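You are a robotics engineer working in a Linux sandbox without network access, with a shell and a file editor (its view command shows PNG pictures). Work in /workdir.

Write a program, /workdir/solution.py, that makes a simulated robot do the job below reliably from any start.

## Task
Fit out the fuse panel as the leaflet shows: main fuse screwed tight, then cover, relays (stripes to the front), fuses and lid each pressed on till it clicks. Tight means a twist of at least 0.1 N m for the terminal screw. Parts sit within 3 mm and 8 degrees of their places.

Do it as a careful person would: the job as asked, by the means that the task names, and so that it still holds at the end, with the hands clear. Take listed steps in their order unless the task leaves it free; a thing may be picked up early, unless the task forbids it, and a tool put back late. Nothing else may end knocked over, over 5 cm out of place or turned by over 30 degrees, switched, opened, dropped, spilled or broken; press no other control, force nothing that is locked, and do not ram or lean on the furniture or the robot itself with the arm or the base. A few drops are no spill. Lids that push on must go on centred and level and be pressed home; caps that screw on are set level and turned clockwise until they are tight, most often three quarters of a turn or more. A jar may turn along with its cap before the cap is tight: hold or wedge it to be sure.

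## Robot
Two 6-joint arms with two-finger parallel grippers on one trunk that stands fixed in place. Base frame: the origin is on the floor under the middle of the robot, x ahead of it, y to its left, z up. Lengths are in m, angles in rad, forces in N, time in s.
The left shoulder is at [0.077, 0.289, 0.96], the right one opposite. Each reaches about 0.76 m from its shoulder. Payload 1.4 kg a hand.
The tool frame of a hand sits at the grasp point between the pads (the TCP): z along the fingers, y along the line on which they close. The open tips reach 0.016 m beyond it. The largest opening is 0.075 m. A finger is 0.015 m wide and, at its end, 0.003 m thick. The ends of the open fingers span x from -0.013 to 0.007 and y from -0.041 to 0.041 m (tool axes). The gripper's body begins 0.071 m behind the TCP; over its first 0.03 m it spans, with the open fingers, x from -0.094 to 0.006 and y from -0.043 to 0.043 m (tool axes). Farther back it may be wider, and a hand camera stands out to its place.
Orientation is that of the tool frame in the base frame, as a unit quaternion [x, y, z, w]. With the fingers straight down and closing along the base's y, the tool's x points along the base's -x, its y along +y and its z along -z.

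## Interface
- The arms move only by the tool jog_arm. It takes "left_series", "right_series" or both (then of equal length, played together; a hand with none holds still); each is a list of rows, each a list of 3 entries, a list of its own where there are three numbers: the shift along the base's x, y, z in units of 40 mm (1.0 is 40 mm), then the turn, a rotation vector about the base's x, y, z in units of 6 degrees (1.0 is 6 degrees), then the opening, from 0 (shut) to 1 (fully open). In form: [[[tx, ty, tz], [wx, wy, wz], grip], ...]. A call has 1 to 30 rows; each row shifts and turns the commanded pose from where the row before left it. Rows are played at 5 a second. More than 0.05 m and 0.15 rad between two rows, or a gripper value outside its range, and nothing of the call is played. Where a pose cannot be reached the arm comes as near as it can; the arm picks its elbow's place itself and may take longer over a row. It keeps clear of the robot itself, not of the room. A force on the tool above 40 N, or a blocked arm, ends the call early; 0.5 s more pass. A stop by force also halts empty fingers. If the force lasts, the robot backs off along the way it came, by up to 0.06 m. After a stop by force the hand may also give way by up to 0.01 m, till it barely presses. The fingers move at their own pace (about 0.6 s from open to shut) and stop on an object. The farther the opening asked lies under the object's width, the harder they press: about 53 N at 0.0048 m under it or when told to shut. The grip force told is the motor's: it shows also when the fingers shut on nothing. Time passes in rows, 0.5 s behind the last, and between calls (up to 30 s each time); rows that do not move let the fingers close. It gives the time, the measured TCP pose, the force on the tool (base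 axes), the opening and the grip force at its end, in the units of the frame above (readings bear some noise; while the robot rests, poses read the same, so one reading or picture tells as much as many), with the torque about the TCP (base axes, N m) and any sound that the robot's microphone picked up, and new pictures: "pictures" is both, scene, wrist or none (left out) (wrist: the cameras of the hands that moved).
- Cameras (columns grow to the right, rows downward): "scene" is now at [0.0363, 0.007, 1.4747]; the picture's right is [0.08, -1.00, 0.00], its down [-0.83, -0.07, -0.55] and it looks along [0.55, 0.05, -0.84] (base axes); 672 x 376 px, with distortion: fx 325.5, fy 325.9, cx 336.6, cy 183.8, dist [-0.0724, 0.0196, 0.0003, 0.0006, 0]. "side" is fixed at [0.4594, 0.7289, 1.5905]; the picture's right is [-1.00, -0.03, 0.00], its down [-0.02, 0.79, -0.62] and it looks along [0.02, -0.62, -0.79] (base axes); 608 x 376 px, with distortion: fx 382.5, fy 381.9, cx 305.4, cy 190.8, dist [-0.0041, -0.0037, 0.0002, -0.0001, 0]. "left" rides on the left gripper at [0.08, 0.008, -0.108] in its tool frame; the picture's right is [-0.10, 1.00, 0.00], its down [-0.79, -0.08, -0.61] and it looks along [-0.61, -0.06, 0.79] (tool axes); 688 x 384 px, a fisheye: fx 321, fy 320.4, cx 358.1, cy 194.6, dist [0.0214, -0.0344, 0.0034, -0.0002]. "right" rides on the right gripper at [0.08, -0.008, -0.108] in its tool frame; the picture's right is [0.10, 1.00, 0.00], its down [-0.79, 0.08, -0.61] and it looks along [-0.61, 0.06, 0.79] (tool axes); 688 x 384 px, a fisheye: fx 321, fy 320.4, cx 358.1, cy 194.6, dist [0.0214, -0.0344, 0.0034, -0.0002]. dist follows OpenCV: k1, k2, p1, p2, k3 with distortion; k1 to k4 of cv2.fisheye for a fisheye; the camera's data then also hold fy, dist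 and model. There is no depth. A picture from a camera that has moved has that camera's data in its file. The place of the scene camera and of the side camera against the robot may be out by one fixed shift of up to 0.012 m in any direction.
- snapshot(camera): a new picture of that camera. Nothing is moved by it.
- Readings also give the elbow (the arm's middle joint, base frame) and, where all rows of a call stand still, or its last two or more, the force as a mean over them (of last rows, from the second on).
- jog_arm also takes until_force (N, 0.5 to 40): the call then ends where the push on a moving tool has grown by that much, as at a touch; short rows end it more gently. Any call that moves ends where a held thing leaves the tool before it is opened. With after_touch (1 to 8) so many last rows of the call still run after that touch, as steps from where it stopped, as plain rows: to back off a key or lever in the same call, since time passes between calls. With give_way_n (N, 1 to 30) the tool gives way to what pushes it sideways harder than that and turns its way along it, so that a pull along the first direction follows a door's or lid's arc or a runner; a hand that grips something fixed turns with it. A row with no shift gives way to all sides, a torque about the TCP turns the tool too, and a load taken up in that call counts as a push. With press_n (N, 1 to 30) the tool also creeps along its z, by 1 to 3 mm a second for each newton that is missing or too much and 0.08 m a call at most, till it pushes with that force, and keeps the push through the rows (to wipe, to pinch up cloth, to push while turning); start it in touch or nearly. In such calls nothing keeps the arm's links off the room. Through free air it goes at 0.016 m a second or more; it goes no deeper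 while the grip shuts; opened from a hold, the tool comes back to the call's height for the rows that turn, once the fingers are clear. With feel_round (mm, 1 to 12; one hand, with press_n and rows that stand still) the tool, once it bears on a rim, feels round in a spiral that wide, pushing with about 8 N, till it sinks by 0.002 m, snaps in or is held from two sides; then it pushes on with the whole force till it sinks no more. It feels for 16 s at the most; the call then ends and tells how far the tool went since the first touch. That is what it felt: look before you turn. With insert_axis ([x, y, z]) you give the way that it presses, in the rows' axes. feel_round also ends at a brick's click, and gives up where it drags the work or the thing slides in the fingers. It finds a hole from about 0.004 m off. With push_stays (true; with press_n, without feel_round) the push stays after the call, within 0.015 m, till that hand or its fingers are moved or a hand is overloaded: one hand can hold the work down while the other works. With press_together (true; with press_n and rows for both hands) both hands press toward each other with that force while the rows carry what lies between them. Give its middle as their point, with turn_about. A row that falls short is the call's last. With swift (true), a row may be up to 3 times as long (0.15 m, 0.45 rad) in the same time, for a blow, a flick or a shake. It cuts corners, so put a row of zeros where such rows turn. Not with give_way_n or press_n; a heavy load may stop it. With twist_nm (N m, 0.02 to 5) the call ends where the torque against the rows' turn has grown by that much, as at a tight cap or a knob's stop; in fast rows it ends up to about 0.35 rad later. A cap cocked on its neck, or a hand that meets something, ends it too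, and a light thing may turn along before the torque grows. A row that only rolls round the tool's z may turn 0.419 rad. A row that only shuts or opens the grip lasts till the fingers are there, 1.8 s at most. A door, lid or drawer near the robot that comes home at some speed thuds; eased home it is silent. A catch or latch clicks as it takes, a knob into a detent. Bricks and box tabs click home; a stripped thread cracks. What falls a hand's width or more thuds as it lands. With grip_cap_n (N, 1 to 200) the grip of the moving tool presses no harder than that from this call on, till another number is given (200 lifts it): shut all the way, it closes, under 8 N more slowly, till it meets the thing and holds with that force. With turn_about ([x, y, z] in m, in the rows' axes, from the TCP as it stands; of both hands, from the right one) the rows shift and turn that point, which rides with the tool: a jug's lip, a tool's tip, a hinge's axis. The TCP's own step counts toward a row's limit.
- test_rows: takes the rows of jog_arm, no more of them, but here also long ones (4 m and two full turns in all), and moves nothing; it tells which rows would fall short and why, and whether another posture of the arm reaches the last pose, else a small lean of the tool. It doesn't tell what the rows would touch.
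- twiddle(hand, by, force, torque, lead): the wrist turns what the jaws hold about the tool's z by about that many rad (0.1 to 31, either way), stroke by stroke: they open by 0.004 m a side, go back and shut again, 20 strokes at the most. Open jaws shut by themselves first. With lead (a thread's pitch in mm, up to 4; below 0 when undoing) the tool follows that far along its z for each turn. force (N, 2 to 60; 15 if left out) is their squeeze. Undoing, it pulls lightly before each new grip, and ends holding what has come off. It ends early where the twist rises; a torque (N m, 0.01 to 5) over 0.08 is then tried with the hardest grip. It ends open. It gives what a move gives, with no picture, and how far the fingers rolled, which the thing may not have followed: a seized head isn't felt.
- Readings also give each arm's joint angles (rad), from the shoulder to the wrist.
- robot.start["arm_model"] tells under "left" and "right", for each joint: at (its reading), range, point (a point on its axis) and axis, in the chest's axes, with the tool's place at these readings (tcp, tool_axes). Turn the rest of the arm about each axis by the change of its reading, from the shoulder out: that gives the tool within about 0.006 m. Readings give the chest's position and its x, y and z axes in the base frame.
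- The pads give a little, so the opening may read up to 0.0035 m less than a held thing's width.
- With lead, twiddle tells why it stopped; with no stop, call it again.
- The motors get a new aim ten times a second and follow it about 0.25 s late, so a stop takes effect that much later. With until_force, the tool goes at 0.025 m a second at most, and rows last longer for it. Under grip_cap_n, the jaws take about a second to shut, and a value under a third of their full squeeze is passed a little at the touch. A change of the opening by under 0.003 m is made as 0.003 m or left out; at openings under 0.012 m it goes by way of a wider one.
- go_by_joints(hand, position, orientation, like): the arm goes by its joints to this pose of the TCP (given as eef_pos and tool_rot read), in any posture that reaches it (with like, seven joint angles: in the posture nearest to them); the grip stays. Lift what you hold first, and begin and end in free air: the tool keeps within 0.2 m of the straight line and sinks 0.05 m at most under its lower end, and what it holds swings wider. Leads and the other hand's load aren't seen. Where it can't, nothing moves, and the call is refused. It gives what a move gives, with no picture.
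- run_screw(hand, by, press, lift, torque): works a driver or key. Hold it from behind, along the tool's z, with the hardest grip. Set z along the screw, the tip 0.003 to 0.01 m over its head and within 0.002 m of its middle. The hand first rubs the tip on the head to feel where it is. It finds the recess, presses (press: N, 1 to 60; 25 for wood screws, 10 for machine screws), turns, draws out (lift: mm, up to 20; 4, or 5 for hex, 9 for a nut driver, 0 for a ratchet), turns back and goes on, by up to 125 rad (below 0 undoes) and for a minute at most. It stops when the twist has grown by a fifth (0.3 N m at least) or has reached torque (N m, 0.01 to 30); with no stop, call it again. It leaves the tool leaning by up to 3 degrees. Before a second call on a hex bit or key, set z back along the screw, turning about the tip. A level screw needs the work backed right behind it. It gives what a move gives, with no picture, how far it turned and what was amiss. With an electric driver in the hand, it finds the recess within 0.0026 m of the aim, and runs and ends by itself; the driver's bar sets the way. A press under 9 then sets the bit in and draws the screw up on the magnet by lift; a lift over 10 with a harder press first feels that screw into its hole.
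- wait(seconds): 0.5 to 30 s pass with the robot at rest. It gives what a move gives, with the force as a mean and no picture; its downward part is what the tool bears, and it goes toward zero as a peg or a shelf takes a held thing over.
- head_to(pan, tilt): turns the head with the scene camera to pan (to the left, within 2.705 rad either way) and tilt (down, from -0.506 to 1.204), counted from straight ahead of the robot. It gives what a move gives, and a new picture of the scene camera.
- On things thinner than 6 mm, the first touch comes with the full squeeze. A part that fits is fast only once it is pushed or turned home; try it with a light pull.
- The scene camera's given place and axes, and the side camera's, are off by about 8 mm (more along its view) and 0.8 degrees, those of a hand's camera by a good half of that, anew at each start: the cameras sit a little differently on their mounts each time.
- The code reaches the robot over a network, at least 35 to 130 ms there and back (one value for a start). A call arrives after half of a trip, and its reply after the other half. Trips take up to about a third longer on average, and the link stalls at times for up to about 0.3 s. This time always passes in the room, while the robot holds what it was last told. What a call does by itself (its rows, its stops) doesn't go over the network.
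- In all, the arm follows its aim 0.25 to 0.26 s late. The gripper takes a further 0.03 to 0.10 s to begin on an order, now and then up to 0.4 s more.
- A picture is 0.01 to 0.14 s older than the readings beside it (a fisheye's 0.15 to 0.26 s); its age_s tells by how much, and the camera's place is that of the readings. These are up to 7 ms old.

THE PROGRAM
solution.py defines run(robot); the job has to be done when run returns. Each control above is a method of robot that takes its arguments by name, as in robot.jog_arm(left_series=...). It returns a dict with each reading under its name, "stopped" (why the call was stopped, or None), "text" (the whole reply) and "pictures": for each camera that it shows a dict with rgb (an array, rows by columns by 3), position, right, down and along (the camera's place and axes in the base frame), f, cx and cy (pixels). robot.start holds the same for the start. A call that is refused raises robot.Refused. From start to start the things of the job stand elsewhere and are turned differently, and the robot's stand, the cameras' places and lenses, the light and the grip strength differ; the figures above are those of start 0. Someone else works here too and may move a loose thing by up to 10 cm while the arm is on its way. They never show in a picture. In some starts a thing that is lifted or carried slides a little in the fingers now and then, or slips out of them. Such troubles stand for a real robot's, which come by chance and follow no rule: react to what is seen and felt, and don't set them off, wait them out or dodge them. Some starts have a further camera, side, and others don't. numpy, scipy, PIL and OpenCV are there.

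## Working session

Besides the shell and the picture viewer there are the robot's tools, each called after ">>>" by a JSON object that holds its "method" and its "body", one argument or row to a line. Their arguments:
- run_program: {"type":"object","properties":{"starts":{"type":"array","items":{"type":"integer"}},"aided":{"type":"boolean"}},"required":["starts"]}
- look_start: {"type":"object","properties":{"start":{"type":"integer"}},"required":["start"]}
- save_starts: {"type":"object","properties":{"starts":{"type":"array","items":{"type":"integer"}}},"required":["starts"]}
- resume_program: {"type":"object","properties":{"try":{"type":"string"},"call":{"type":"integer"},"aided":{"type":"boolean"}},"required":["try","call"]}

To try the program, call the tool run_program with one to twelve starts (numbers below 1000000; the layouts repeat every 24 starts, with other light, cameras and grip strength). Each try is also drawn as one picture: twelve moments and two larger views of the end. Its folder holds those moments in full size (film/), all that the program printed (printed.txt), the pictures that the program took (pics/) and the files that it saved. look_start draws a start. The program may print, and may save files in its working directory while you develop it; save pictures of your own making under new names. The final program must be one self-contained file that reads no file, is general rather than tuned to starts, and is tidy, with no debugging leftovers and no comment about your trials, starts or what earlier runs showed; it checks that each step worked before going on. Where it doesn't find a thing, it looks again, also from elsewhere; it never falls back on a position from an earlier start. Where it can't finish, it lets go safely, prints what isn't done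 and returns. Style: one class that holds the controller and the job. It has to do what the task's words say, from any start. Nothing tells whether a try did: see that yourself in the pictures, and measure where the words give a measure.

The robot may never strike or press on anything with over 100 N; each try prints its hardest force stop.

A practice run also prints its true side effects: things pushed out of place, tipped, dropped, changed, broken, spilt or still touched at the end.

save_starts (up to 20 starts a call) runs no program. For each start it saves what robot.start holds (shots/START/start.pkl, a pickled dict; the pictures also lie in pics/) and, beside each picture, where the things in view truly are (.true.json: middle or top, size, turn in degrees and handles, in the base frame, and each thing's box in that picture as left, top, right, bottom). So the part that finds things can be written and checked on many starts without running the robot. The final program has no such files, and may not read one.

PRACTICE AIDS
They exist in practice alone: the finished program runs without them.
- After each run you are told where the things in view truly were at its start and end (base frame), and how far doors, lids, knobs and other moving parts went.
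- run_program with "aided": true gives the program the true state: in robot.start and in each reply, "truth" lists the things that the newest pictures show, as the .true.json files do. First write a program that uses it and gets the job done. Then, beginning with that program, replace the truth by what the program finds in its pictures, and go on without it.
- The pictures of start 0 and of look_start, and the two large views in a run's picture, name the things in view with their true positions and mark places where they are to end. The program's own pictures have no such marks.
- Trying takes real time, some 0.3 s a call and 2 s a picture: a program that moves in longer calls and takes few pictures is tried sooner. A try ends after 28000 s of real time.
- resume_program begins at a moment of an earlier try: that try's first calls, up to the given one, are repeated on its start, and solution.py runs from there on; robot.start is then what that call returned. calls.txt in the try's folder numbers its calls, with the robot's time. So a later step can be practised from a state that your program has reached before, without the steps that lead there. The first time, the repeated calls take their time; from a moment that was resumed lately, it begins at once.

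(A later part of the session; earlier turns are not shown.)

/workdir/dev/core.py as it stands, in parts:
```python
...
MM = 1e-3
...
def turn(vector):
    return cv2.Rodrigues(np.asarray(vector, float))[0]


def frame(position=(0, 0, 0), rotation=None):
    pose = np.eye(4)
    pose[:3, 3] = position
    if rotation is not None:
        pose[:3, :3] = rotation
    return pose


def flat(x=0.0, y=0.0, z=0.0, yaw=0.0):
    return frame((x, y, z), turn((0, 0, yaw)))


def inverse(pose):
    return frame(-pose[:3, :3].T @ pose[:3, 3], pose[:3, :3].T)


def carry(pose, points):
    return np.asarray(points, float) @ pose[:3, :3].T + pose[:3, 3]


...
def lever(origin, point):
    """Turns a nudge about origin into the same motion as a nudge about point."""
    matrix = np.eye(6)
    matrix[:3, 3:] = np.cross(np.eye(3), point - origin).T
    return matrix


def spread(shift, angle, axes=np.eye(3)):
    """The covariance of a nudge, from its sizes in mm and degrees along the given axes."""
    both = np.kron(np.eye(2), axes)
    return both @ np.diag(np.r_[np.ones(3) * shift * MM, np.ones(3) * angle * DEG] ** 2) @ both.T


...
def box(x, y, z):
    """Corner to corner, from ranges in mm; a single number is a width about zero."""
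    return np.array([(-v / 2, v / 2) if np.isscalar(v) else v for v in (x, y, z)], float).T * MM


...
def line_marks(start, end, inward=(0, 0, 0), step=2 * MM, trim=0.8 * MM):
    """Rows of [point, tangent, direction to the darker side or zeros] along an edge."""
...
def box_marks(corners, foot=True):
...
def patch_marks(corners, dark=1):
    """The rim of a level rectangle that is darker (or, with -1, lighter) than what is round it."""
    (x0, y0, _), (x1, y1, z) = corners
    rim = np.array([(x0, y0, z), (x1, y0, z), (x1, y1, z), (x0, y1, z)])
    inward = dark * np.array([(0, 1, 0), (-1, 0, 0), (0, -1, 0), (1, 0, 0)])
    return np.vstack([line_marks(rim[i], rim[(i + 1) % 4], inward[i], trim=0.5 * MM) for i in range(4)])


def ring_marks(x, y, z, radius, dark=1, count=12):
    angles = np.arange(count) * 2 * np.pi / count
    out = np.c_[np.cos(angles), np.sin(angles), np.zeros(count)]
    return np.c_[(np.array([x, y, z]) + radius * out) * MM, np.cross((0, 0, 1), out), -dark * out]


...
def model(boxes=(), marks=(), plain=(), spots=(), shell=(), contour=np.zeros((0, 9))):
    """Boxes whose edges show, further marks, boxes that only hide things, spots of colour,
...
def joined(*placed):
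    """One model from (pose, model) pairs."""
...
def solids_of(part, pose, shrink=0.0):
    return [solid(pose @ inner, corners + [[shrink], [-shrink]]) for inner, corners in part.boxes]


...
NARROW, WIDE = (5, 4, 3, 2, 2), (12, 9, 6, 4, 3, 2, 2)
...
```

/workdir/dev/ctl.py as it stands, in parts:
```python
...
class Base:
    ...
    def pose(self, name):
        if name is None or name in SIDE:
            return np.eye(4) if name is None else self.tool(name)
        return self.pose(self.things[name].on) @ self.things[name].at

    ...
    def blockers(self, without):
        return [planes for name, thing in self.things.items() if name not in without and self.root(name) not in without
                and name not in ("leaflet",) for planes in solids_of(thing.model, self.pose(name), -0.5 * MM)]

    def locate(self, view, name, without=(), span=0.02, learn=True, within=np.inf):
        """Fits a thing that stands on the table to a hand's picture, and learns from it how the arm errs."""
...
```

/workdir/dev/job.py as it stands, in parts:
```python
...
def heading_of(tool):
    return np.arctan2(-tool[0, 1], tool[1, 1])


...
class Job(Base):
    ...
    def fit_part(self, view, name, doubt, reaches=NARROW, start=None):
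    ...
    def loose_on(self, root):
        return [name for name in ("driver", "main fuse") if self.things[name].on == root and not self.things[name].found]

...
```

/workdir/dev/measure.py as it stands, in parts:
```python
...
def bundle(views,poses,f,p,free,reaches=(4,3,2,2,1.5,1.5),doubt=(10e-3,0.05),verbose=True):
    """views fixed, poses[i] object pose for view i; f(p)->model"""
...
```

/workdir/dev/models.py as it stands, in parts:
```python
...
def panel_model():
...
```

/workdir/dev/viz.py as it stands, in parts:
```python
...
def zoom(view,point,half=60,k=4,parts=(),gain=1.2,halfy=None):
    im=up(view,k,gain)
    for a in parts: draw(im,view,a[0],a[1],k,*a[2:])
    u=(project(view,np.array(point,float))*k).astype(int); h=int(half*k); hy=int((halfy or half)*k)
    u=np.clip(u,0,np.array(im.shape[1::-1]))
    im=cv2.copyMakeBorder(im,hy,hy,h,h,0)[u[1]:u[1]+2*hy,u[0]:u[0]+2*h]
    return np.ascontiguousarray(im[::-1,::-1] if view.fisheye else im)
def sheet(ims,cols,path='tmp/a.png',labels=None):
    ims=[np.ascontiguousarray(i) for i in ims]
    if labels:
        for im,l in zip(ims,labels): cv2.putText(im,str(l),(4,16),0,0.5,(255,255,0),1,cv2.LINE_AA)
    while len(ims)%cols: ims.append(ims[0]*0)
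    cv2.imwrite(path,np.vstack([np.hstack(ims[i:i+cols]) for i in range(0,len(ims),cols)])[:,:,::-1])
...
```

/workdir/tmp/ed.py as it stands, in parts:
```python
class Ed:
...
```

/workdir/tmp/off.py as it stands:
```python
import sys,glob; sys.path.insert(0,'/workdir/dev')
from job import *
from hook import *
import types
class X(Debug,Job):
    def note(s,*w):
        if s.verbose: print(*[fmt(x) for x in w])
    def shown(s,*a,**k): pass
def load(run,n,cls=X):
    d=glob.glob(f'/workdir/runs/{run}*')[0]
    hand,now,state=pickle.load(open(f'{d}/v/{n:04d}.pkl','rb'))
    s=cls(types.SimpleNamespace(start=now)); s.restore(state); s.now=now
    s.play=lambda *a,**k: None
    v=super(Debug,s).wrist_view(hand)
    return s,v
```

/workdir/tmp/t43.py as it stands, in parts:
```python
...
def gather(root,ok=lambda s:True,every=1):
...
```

```bash
cd /workdir; cat dev/measure.py; cat > tmp/t51.py <<'E'
from off import *
import re
def runs(run):
    f=glob.glob(f'../runs/{run}*')[0]
    hov=[int(m[1]) for l in open(f+'/dbg.txt') if (m:=re.match(r'\[(\d+)\] hover',l))]
    felt=[int(m[1]) for l in open(f+'/dbg.txt') if (m:=re.match(r'\[(\d+)\] FELT',l))]
    return hov,felt
if __name__=='__main__':
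  for run in ('045','041'):
    hov,felt=runs(run)
    for n in sorted(set(hov[::(1 if run=='045' else 4)]+felt)):
        s,v=load(run,n); s.verbose=False; hand=v.hand
        if s.things['driver'].on!=hand: continue
        tool=s.tool(hand); pose=s.pose('driver'); axes=turn((0,0,heading_of(tool)))
        over=lever(tool[:3,3],pose[:3,3])
        out=[]
        for d in ((0,0,0),(2,0,1),(-2,0,-1)):
            start=frame(axes@np.array(d)*MM)@pose
            fit=s.fit_part(v,'driver',over@spread(np.array([8,1,8]),np.array([1,10,1]),axes)@over.T,WIDE+(2,2,2),start)
            at=inverse(tool)@fit.pose
            out.append(f'{at[:3,3]*1e3} tilt {np.arccos(-at[2,2])/DEG:.1f} m{fit.match:.2f}')
        print(run,n,'F' if n in felt else ' ',s.things['driver'].at[:3,3]*1e3,'|',' | '.join(out))
E
cd tmp && python3 t51.py
```

```text
import sys; sys.path.insert(0,'/workdir/dev')
from viz import *
np.set_printoptions(linewidth=200,suppress=True,precision=2)
def load(run,tag):
    L=pickle.load(open(f'/workdir/runs/{run}/log.pkl','rb'))
    out=[]
    for r in L:
        if r['tag'] in tag.split(',') and r.get('pictures'):
            v=make_view(r['pictures'][r['hand']]); v.hand=r['hand']; v.r=r
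            v.read=frame(r[v.hand+'_eef_pos'],Rotation.from_quat(r[v.hand+'_tool_rot']).as_matrix())
            v.pose0=v.pose.copy()
            out.append(v)
    return out
def finger_block(v):
    # rough occluder for shut fingers and body in tool frame
    T=v.pose@inverse(inverse(v.read)@v.pose0)
    return [solid(T,box((-60,8),(-6,6),(-10,18))),solid(T,box((-60,8),(-16,16),(-30,-10))),solid(T,box((-90,10),(-30,30),(-80,-30))),solid(T,box((-90,15),(-60,60),(-120,-62)))]
def bundle(views,poses,f,p,free,reaches=(4,3,2,2,1.5,1.5),doubt=(10e-3,0.05),verbose=True):
    """views fixed, poses[i] object pose for view i; f(p)->model"""
    p=dict(p); poses=[x.copy() for x in poses]; n=len(free)
    for reach in reaches:
        M=f(p); D=[]
        for k in free:
            q=dict(p); q[k]+=1e-4; m2=f(q).marks
            D.append((m2[:,:3]-M.marks[:,:3])/1e-4 if len(m2)==len(M.marks) else M.marks[:,:3]*0)
        D=np.array(D).reshape(n,len(M.marks),3)
        rows=[]
        for i,(v,P) in enumerate(zip(views,poses)):
            pts=carry(P,M.marks[:,:3]); sh=in_picture(v,project(v,pts))
            sh[sh]=~hidden(v.pose[:3,3],pts[sh],solids_of(M,P,0.1*MM)+finger_block(v))
            marks=M.marks[sh]
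            if len(marks)<5: continue
            _,normals,offsets,strength=edge_profiles(v,marks,P,int(np.ceil(reach)))
            peaks=(strength[:,1:-1]>=strength[:,:-2])&(strength[:,1:-1]>strength[:,2:])
            liking=peaks*np.sqrt(strength[:,1:-1])*np.exp(-0.5*(offsets[1:-1]/(0.8*reach))**2)
            best,r=liking.argmax(1)+1,np.arange(len(marks))
            b,t,a=(strength[r,best+k] for k in(-1,0,1))
            found=offsets[best]+0.25*(b-a)/np.minimum(b-2*t+a,-1e-9)
            trust=peaks.any(1)*np.clip((t-0.03)/0.12,0,1)
            sl=pixel_slopes(v,marks,P,normals)
            J=np.zeros((len(marks),n+6*len(views))); J[:,n+6*i:n+6*i+6]=sl
            J[:,:n]=np.einsum('kmj,mj->mk',D[:,sh]@P[:3,:3].T,sl[:,:3])
            rows.append((J,found,trust))
        J=np.vstack([r[0] for r in rows]); found=np.concatenate([r[1] for r in rows]); trust=np.concatenate([r[2] for r in rows])
        reg=np.r_[[1/2.0**2]*n,np.tile(np.r_[[1/doubt[0]**2]*3,[1/doubt[1]**2]*3],len(views))]
        step=np.zeros(J.shape[1])
        for w in(reach,reach/2,reach/3,reach/3):
            W=trust/(1+((found-J@step)/w)**2)**2
            H=J.T@(J*W[:,None])+np.diag(reg); step=np.linalg.solve(H,J.T@(W*found))
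        for k,d in zip(free,step): p[k]+=d
        poses=[nudged(P,step[n+6*i:n+6*i+6]) for i,P in enumerate(poses)]
    e=found-J@step; good=(trust>0.15)&(np.abs(e)<0.8)
    sd=np.sqrt(np.diag(np.linalg.inv(H)))[:n]*0.4
    if verbose:
        print('match',round(good.mean(),2),'rms',round(np.sqrt((e[good]**2).mean()),2))
        print(', '.join(f'{k}={p[k]:.2f}({s:.2f})' for k,s in zip(free,sd)))
    return p,poses
045 75   [60.69 -0.62 41.48] | [59.82 -0.41 44.22] tilt 53.9 m0.70 | [59.82 -0.41 44.22] tilt 53.8 m0.70 | [59.79 -0.41 44.24] tilt 53.7 m0.69
045 76 F [59.88 -0.47 44.04] | [59.21 -0.08 47.91] tilt 54.9 m0.77 | [59.24 -0.06 47.88] tilt 55.0 m0.78 | [59.22 -0.08 47.90] tilt 54.9 m0.77
045 78   [58.29  0.16 51.63] | [59.21 -0.17 47.84] tilt 54.8 m0.81 | [59.20 -0.17 47.84] tilt 54.8 m0.81 | [59.20 -0.17 47.84] tilt 54.8 m0.81
045 79 F [59.31 -0.16 47.85] | [59.41 -0.13 47.49] tilt 55.2 m0.80 | [59.41 -0.13 47.49] tilt 55.2 m0.80 | [59.41 -0.13 47.49] tilt 55.2 m0.80
045 82   [59.57 -0.20 49.02] | [59.50 -0.18 47.33] tilt 55.2 m0.79 | [59.50 -0.18 47.33] tilt 55.3 m0.79 | [59.50 -0.18 47.33] tilt 55.2 m0.79
045 85   [59.35 -0.27 47.52] | [59.81 -0.12 47.04] tilt 55.7 m0.73 | [59.81 -0.12 47.04] tilt 55.7 m0.73 | [59.81 -0.12 47.03] tilt 55.7 m0.73
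045 86   [59.60 -0.21 47.25] | [59.82 -0.28 46.93] tilt 55.4 m0.80 | [59.86 -0.28 46.88] tilt 55.5 m0.79 | [59.85 -0.28 46.89] tilt 55.5 m0.79
045 87 F [59.74 -0.31 47.01] | [59.86 -0.32 46.72] tilt 55.5 m0.80 | [59.86 -0.32 46.72] tilt 55.5 m0.81 | [59.86 -0.32 46.72] tilt 55.5 m0.81
045 89   [58.88  0.01 50.56] | [60.02 -0.42 46.49] tilt 56.1 m0.80 | [60.03 -0.43 46.48] tilt 56.1 m0.81 | [60.03 -0.43 46.48] tilt 56.1 m0.79
045 90 F [60.04 -0.43 46.46] | [59.94 -0.39 46.55] tilt 56.0 m0.81 | [59.94 -0.39 46.55] tilt 56.0 m0.80 | [59.97 -0.39 46.52] tilt 56.0 m0.80
045 95   [59.87 -0.43 46.23] | [60.51 -0.47 45.76] tilt 56.7 m0.79 | [60.51 -0.47 45.77] tilt 56.7 m0.79 | [60.51 -0.47 45.77] tilt 56.7 m0.79
045 98   [59.87 -0.43 46.23] | [61.46 -0.52 44.26] tilt 58.1 m0.77 | [61.49 -0.52 44.23] tilt 58.1 m0.76 | [61.46 -0.52 44.26] tilt 58.1 m0.79
045 99 F [60.65 -0.44 45.02] | [61.59 -0.41 44.07] tilt 58.5 m0.76 | [61.57 -0.42 44.11] tilt 58.4 m0.76 | [61.57 -0.42 44.10] tilt 58.4 m0.76
045 101   [60.12 -0.21 47.57] | [61.60 -0.55 44.05] tilt 58.1 m0.79 | [61.60 -0.55 44.06] tilt 58.1 m0.79 | [61.60 -0.55 44.05] tilt 58.1 m0.79
045 102 F [61.06 -0.49 44.79] | [61.67 -0.51 43.90] tilt 58.4 m0.77 | [61.68 -0.51 43.88] tilt 58.5 m0.77 | [61.68 -0.51 43.88] tilt 58.5 m0.77
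045 104   [59.88 -0.03 50.19] | [61.79 -0.54 43.70] tilt 58.7 m0.81 | [61.71 -0.54 43.80] tilt 58.5 m0.79 | [61.76 -0.55 43.75] tilt 58.6 m0.82
045 105 F [61.74 -0.55 43.78] | [61.70 -0.51 43.81] tilt 58.3 m0.83 | [61.70 -0.51 43.80] tilt 58.3 m0.84 | [61.71 -0.51 43.80] tilt 58.3 m0.84
045 115   [61.87 -0.45 43.68] | [62.47 -0.57 42.79] tilt 59.6 m0.82 | [62.47 -0.57 42.79] tilt 59.6 m0.82 | [62.47 -0.57 42.79] tilt 59.6 m0.82
045 116 F [61.91 -0.46 43.62] | [62.41 -0.54 42.87] tilt 59.1 m0.79 | [62.41 -0.54 42.87] tilt 59.1 m0.80 | [62.41 -0.54 42.88] tilt 59.1 m0.79
045 118   [61.90 -0.37 43.70] | [62.44 -0.49 42.84] tilt 59.4 m0.82 | [62.44 -0.49 42.84] tilt 59.4 m0.83 | [62.44 -0.49 42.83] tilt 59.4 m0.82
045 120   [62.04 -0.40 43.50] | [62.76 -0.58 42.44] tilt 60.0 m0.82 | [62.75 -0.58 42.44] tilt 60.0 m0.82 | [62.75 -0.58 42.44] tilt 60.0 m0.82
045 122   [62.17 -0.41 43.38] | [62.82 -0.57 42.40] tilt 59.9 m0.84 | [62.84 -0.58 42.38] tilt 60.0 m0.85 | [62.80 -0.56 42.44] tilt 59.8 m0.84
045 124   [62.28 -0.41 43.41] | [62.85 -0.53 42.53] tilt 59.6 m0.84 | [62.85 -0.53 42.54] tilt 59.6 m0.84 | [62.85 -0.53 42.53] tilt 59.6 m0.84
045 128 F [62.67 -0.43 42.98] | [63.31 -0.48 42.23] tilt 59.0 m0.79 | [63.32 -0.48 42.22] tilt 59.0 m0.79 | [63.33 -0.48 42.21] tilt 59.1 m0.79
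045 136 F [62.09 -0.35 44.18] | [61.74 -0.38 44.77] tilt 56.8 m0.82 | [61.74 -0.38 44.77] tilt 56.8 m0.82 | [61.77 -0.38 44.75] tilt 56.8 m0.82
045 171 F [62.05 -0.12 44.08] | [62.12 -0.18 44.00] tilt 57.2 m0.71 | [62.21 -0.17 43.89] tilt 57.7 m0.71 | [62.12 -0.18 44.00] tilt 57.2 m0.71
041 64   [46.02  0.77 59.26] | [45.69  0.81 59.97] tilt 40.1 m0.74 | [45.67  0.81 59.96] tilt 40.0 m0.75 | [45.69  0.81 59.95] tilt 40.1 m0.74
041 65 F [45.77  0.75 59.37] | [45.79  0.72 60.24] tilt 40.5 m0.77 | [45.80  0.73 60.23] tilt 40.5 m0.77 | [45.79  0.73 60.24] tilt 40.5 m0.77
041 73   [45.95  0.74 61.00] | [46.05  0.67 60.37] tilt 40.8 m0.79 | [46.07  0.67 60.43] tilt 40.9 m0.77 | [46.06  0.67 60.39] tilt 40.8 m0.77
041 81   [46.60  0.58 60.82] | [46.64  0.57 60.39] tilt 41.3 m0.76 | [46.65  0.57 60.39] tilt 41.3 m0.77 | [46.65  0.58 60.39] tilt 41.3 m0.76
041 84 F [46.60  0.52 60.80] | [46.87  0.44 60.19] tilt 41.4 m0.72 | [46.87  0.44 60.18] tilt 41.4 m0.71 | [46.87  0.43 60.17] tilt 41.4 m0.72
041 90   [47.17  0.45 60.12] | [47.18  0.39 59.95] tilt 41.5 m0.75 | [47.18  0.39 59.96] tilt 41.5 m0.75 | [47.18  0.39 59.98] tilt 41.5 m0.75
041 98   [47.80  0.29 59.96] | [47.79  0.31 60.03] tilt 42.2 m0.75 | [47.80  0.31 59.99] tilt 42.2 m0.75 | [47.78  0.31 60.06] tilt 42.2 m0.76
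041 105 F [48.42  0.22 59.58] | [48.66  0.19 59.09] tilt 42.5 m0.78 | [48.19  0.20 58.66] tilt 41.3 m0.80 | [48.67  0.20 59.13] tilt 42.5 m0.78
041 107   [48.56  0.20 59.21] | [48.50  0.18 58.96] tilt 42.0 m0.74 | [48.50  0.18 58.96] tilt 42.0 m0.74 | [48.50  0.18 58.95] tilt 42.0 m0.74
041 115   [49.38  0.13 58.60] | [49.35  0.14 58.42] tilt 42.8 m0.71 | [49.36  0.14 58.42] tilt 42.8 m0.71 | [49.36  0.14 58.41] tilt 42.8 m0.71
041 132 F [49.82  0.07 58.47] | [49.82  0.00 57.55] tilt 42.3 m0.80 | [49.81  0.01 57.55] tilt 42.3 m0.80 | [49.79  0.01 57.56] tilt 42.3 m0.80
041 134   [49.97  0.03 58.25] | [49.95  0.06 57.45] tilt 42.4 m0.76 | [49.95  0.05 57.47] tilt 42.4 m0.76 | [49.99  0.04 57.45] tilt 42.4 m0.76
041 141   [50.21 -0.09 58.24] | [49.96 -0.11 57.47] tilt 42.1 m0.75 | [49.97 -0.11 57.49] tilt 42.2 m0.75 | [49.97 -0.11 57.48] tilt 42.2 m0.74
041 149   [50.57 -0.09 58.15] | [50.54 -0.12 57.19] tilt 42.5 m0.76 | [50.53 -0.12 57.19] tilt 42.5 m0.76 | [50.53 -0.12 57.20] tilt 42.5 m0.76
041 152 F [50.60 -0.15 58.30] | [50.91 -0.21 57.44] tilt 43.3 m0.76 | [50.89 -0.21 57.45] tilt 43.2 m0.76 | [50.89 -0.23 57.41] tilt 43.2 m0.80
041 158   [50.88 -0.22 57.87] | [50.63 -0.22 56.92] tilt 42.2 m0.79 | [50.67 -0.22 56.87] tilt 42.2 m0.78 | [50.66 -0.22 56.90] tilt 42.2 m0.78
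041 166   [50.37 -0.21 58.80] | [49.81 -0.26 57.94] tilt 41.0 m0.71 | [49.78 -0.26 57.97] tilt 40.9 m0.72 | [49.79 -0.26 57.96] tilt 40.9 m0.72
041 169 F [49.32 -0.21 59.74] | [49.33 -0.14 59.08] tilt 41.1 m0.79 | [49.36 -0.15 59.04] tilt 41.1 m0.79 | [49.33 -0.15 59.10] tilt 41.1 m0.79
041 175   [48.79 -0.14 60.26] | [48.05 -0.15 59.74] tilt 39.1 m0.74 | [48.05 -0.15 59.78] tilt 39.2 m0.75 | [48.05 -0.15 59.78] tilt 39.2 m0.75
041 176 F [48.15 -0.11 60.88] | [48.13 -0.13 60.08] tilt 39.6 m0.75 | [48.15 -0.13 60.12] tilt 39.7 m0.76 | [48.13 -0.13 60.10] tilt 39.6 m0.75
041 184   [48.36 -0.32 60.49] | [48.25 -0.41 59.83] tilt 39.4 m0.72 | [48.27 -0.40 59.81] tilt 39.4 m0.71 | [48.23 -0.40 59.82] tilt 39.3 m0.71
041 192   [48.45 -0.43 60.43] | [48.33 -0.49 59.35] tilt 39.0 m0.76 | [48.34 -0.48 59.37] tilt 39.0 m0.76 | [48.31 -0.48 59.38] tilt 39.0 m0.76
041 200 F [47.06 -0.39 61.87] | [47.18 -0.24 60.89] tilt 38.1 m0.81 | [47.17 -0.24 60.90] tilt 38.1 m0.81 | [47.18 -0.24 60.88] tilt 38.1 m0.82
041 205   [47.12 -0.26 61.63] | [47.07 -0.30 61.44] tilt 38.5 m0.74 | [47.08 -0.31 61.41] tilt 38.5 m0.73 | [47.09 -0.31 61.40] tilt 38.5 m0.74
041 212 F [47.14 -0.29 61.50] | [47.60 -0.45 60.75] tilt 38.7 m0.82 | [47.60 -0.45 60.74] tilt 38.7 m0.82 | [47.60 -0.45 60.73] tilt 38.6 m0.82
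```

```bash
cd /workdir; cat > tmp/t52.py <<'E'
from off import *
from t51 import runs
import measure
measure.finger_block=lambda v: list(v.blockers)+v.others
views=[];poses=[]
for run in ('045','041','044','043'):
    d=glob.glob(f'../runs/{run}*')[0]
    for f in sorted(glob.glob(d+'/v/*.pkl'))[::2]:
        n=int(f[-8:-4]); s,v=load(run,n); s.verbose=False
        if s.things['cover'].on=='panel' or s.things['main fuse'].on!='panel': continue
        P=s.pose('panel'); 
        if np.linalg.norm(carry(P,[0,-0.113,0])[:2]-s.tool(v.hand)[:2,3])>0.08: continue
        if not s.locate(v,'panel',['main fuse']): continue
        v.others=s.blockers(['panel'])+[p for k in ('screw 0','screw 1') if s.things[k].on=='panel' for p in solids_of(s.things[k].model,s.pose(k),-1*MM)]; v.tag=(run,n); v.s=s
        views.append(v); poses.append(s.pose('panel'))
print(len(views))
pickle.dump([(v.tag) for v in views],open('t52.pkl','wb'))
base=panel_model()
def rims(p):
    return [box(sorted(side*np.array(x)),y,(p['rz0'],p['rz1'])) for side in (1,-1) for x,y in
            (((p['x0'],p['x1']),(p['y0'],p['y0']+p['t'])),((p['x0'],p['x1']),(p['y1']-p['t'],p['y1'])),((p['x1']-p['t'],p['x1']),(p['y0'],p['y1'])))]
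def f(p):
    m=joined((np.eye(4),base)); m.boxes=m.boxes[:4]
    R=rims(p)
    fuse=model([box(p['fl'],p['fw'],(-3.8,p['ft']))])
    rm=model(marks=[box_marks(c,False)[np.abs(box_marks(c,False)[:,5])<0.5] for c in R],plain=R)
    return joined((np.eye(4),m),(np.eye(4),rm),(flat(p['fx']*MM,p['fy']*MM,14.3*MM),fuse))
p=dict(x0=15.9,x1=36.8,y0=-123.8,y1=-102.1,t=2.4,rz0=14.4,rz1=17,fl=27.8,fw=18.6,ft=10.5,fx=0,fy=-113)
for run in ('045','041'):
    I=[i for i,v in enumerate(views) if v.tag[0]==run]
    q,P=measure.bundle([views[i] for i in I],[poses[i] for i in I],f,p,[k for k in p if k!='rz0'])
    sheet([zoom(views[i],carry(Pk,[0,-0.113,0.015]),110,3,[(f(q),Pk)],halfy=45) for i,Pk in list(zip(I,P))[::len(I)//8][:8]],2,f'b{run}.png')
E
cd tmp && python3 t52.py
```

```text
66
match 0.66 rms 0.36
x0=15.68(0.07), x1=36.99(0.02), y0=-123.80(0.04), y1=-101.69(0.04), t=2.92(0.03), rz1=17.48(0.02), fl=27.45(0.04), fw=18.33(0.04), ft=10.70(0.03), fx=-0.52(0.03), fy=-113.06(0.03)
match 0.68 rms 0.35
x0=15.69(0.03), x1=36.85(0.02), y0=-123.89(0.04), y1=-102.38(0.05), t=2.95(0.01), rz1=16.84(0.04), fl=27.35(0.02), fw=17.96(0.03), ft=10.49(0.02), fx=0.37(0.01), fy=-113.08(0.02)
```

View /workdir/tmp/b045.png

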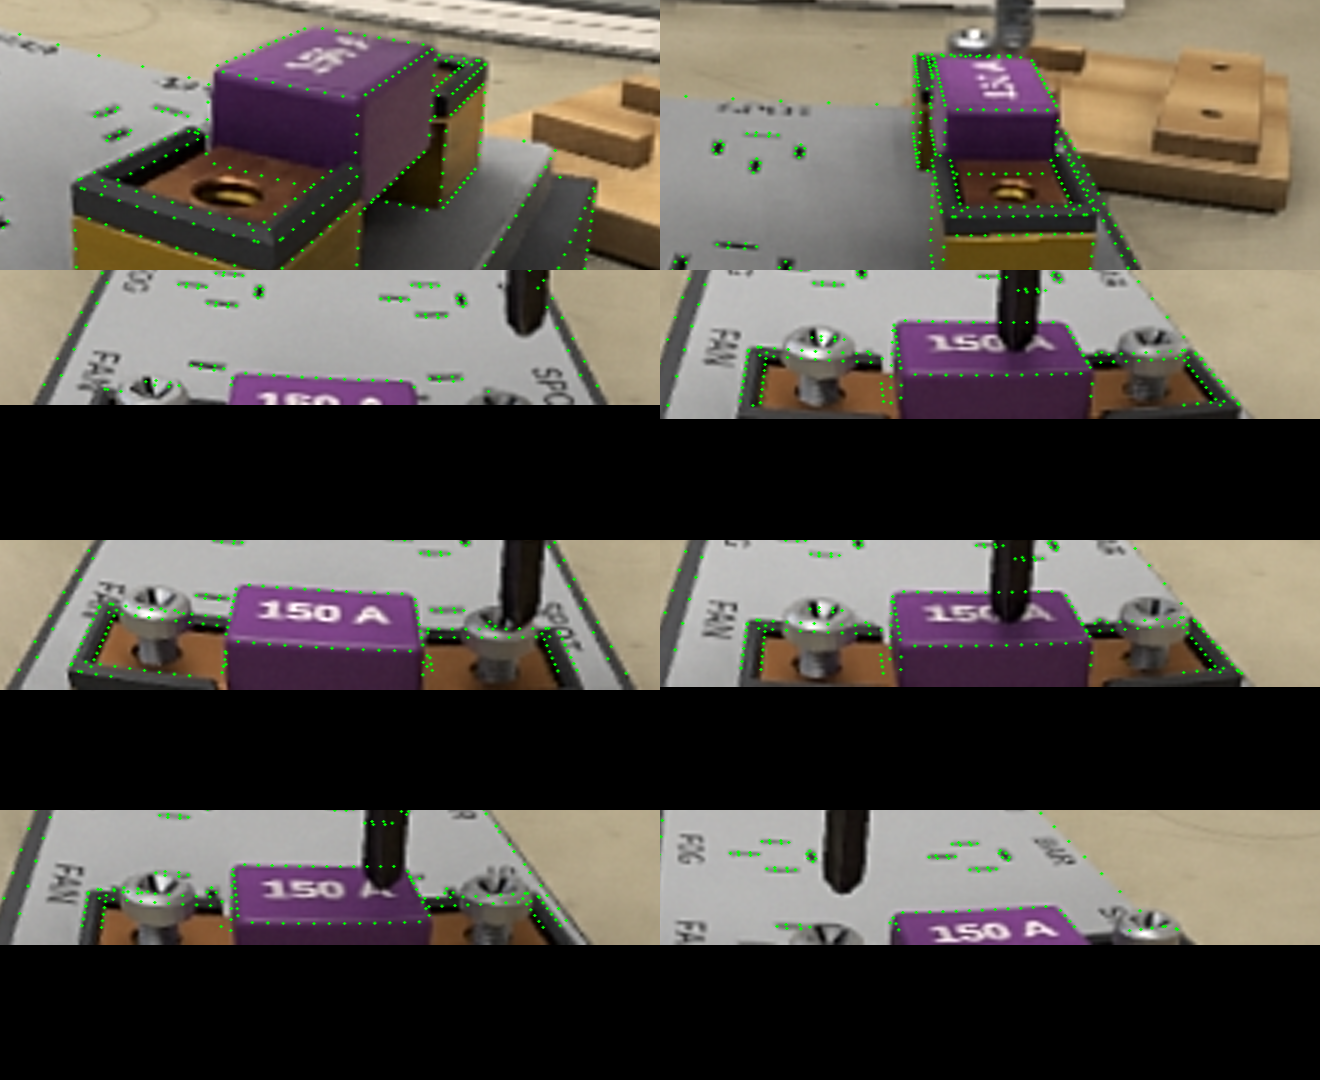

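```bash
cd /workdir; cat tmp/ed.py; cp -r dev tmp/dev_bak_0820; cat > tmp/e1.py <<'E'
import sys; sys.path.insert(0,'tmp')
from ed import *
with Ed('dev/models.py') as e:
    e('''    rims = [box(sorted(side * np.array(x)), y, (14.4, 17)) for side''','''    for side in (1, -1):
        rim = np.array([(side * x, y, 17.1) for x, y in ((16, -123.8), (36.9, -123.8), (36.9, -102.1), (16, -102.1))]) * MM
        marks += [line_marks(start, end) for start, end in zip(rim, rim[1:])]
    rims = [box(sorted(side * np.array(x)), y, (14.4, 17)) for side''')
    e('''    return model([box(47.8, 47.8, (0, 38.7))], spots''','''    return model([box(47.8, 47.8, (0, 38.7))], spots''')
E
python3 tmp/e1.py; cat > tmp/t53.py <<'E'
from off import *
from t51 import runs
for run in ('045','041'):
    hov,felt=runs(run)
    for n in felt+(hov if run=='045' else []):
        out=[]
        for found in (False,True):
            s,v=load(run,n); s.verbose=False; hand=v.hand
            if s.things['driver'].on!=hand or n>125 and run=='045' or n==212: break
            s.things['main fuse'].found=found
            if not s.locate(v,'panel',s.loose_on('panel'),learn=False): out.append('fail'); continue
            tool=s.tool(hand); pose=s.pose('driver'); axes=turn((0,0,heading_of(tool)))
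            over=lever(tool[:3,3],pose[:3,3])
            fit=s.fit_part(v,'driver',over@spread(np.array([8,1,8]),np.array([1,10,1]),axes)@over.T,WIDE+(2,2,2))
            out.append((inverse(s.pose('panel'))@fit.pose)[:3,3]*1e3)
        if out: print(run,n,'F' if n in felt else ' ',*out)
E
cd tmp; python3 t53.py
```

```text
class Ed:
    def __init__(s,p): s.p='/workdir/'+p; s.s=open(s.p).read()
    def __enter__(s): return s
    def __exit__(s,*a):
        if a[0] is None: open(s.p,'w').write(s.s)
    def __call__(s,a,b,n=1):
        assert s.s.count(a)>=1,('MISSING',a)
        assert n==0 or s.s.count(a)==n,('COUNT',s.s.count(a),a)
        s.s=s.s.replace(a,b)
    def between(s,a,b,new):
        i=s.s.index(a); j=s.s.index(b,i+1); s.s=s.s[:i]+new+s.s[j:]
045 76 F [   1.02 -108.11   26.14] [   1.03 -108.22   25.85]
045 79 F [   3.43 -112.79   25.71] [   3.40 -113.89   25.51]
045 87 F [   1.87 -114.99   25.96] [   2.03 -116.23   25.72]
045 90 F [   2.12 -112.92   25.69] [   2.34 -114.01   25.49]
045 99 F [   4.56 -115.63   24.94] [   4.76 -116.75   25.41]
045 102 F [   6.57 -114.20   26.82] [   7.05 -115.29   27.56]
045 105 F [   5.16 -112.37   25.74] [   5.26 -113.08   25.68]
045 116 F [  -1.11 -110.98   26.39] [  -1.01 -111.61   25.90]
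045 75   [  28.98 -108.42   30.19] [  29.12 -108.27   30.31]
045 78   [  21.38 -114.65   26.98] [  21.33 -115.16   26.79]
045 82   [  25.31 -114.15   30.85] [  25.28 -115.33   30.51]
045 85   [  28.32 -112.18   26.39] [  28.26 -113.73   25.84]
045 86   [  25.68 -113.93   25.04] [  25.79 -114.06   25.09]
045 89   [  23.71 -116.99   26.38] [  23.84 -117.65   26.27]
045 95   [  26.33 -114.35   29.27] [  26.36 -115.31   29.05]
045 98   [  24.19 -114.57   26.18] [  24.17 -115.69   25.87]
045 101   [  23.30 -115.43   27.47] [  22.96 -116.44   26.32]
045 104   [  23.92 -121.48   23.42] [  24.11 -121.74   23.44]
045 115   [ -25.44 -111.82   30.66] [ -25.33 -112.42   30.61]
045 118   [ -25.27 -113.06   30.01] [ -25.31 -112.99   30.14]
045 120   [ -26.21 -114.16   26.85] [ -26.16 -114.41   26.87]
045 122   [ -24.41 -114.17   25.66] [ -24.38 -114.49   25.64]
045 124   [ -25.70 -114.71   26.81] [ -25.70 -114.92   26.86]
041 65 F [   0.48 -111.83   25.55] [   0.48 -111.82   25.44]
041 84 F [   2.10 -112.34   25.17] [   2.03 -112.41   25.14]
041 105 F [   2.45 -112.68   24.82] [   2.47 -112.91   25.00]
041 132 F [  -1.77 -113.93   25.67] [  -1.84 -113.89   25.55]
041 152 F [  -1.06 -113.47   25.16] [  -1.06 -113.73   25.32]
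041 169 F [  -3.16 -114.11   25.57] [  -3.20 -114.12   25.43]
041 176 F [  -3.06 -114.57   25.46] [  -3.04 -114.55   25.32]
041 200 F [  -1.32 -113.82   25.63] [  -1.33 -113.89   25.54]
```

```bash
cd /workdir; cat > tmp/t54.py <<'E'
from t43 import *
views,poses=gather('stand',every=1)
print(len(views))
for v in views: v.others=v.s.blockers(['stand'])+(solids_of(v.s.things['driver'].model,v.s.pose('driver'),-1*MM))
def f1(p): return model([box(p['w'],p['w'],(p['z0'],p['z1']))],[ring_marks(0,0,40,p['r'],1,16)])
q,P=measure.bundle(views,poses,f1,dict(w=47.8,z0=0,z1=38.7,r=4.3),['w','z1','r'])
def rect(w,z): return patch_marks(box(w,w,(z,z)),0)
def f2(p):
    b=box(50,50,(p['z0'],p['z1']))
    return model([b],[ring_marks(0,0,40,p['r'],1,16),rect(p['w2'],40)],[box(46,46,(38,40))])
q2,P2=measure.bundle(views,poses,f2,dict(w2=46,z0=0,z1=38,r=4.3),['w2','z1','z0','r'])
I=list(range(len(views)))[::max(len(views)//8,1)][:8]
sheet([im for i in I for im in (zoom(views[i],carry(P[i],[0,0,0.03]),55,3,[(f1(q),P[i])],gain=2),zoom(views[i],carry(P[i],[0,0,0.03]),55,3,[],gain=2))],4,'a.png')
E
cd tmp; python3 t54.py
```

```text
102
match 0.81 rms 0.27
w=47.42(0.09), z1=38.96(0.02), r=4.44(0.02)
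match 0.85 rms 0.24
w2=50.03(0.01), z1=40.00(0.01), z0=1.06(0.14), r=3.29(0.02)
```

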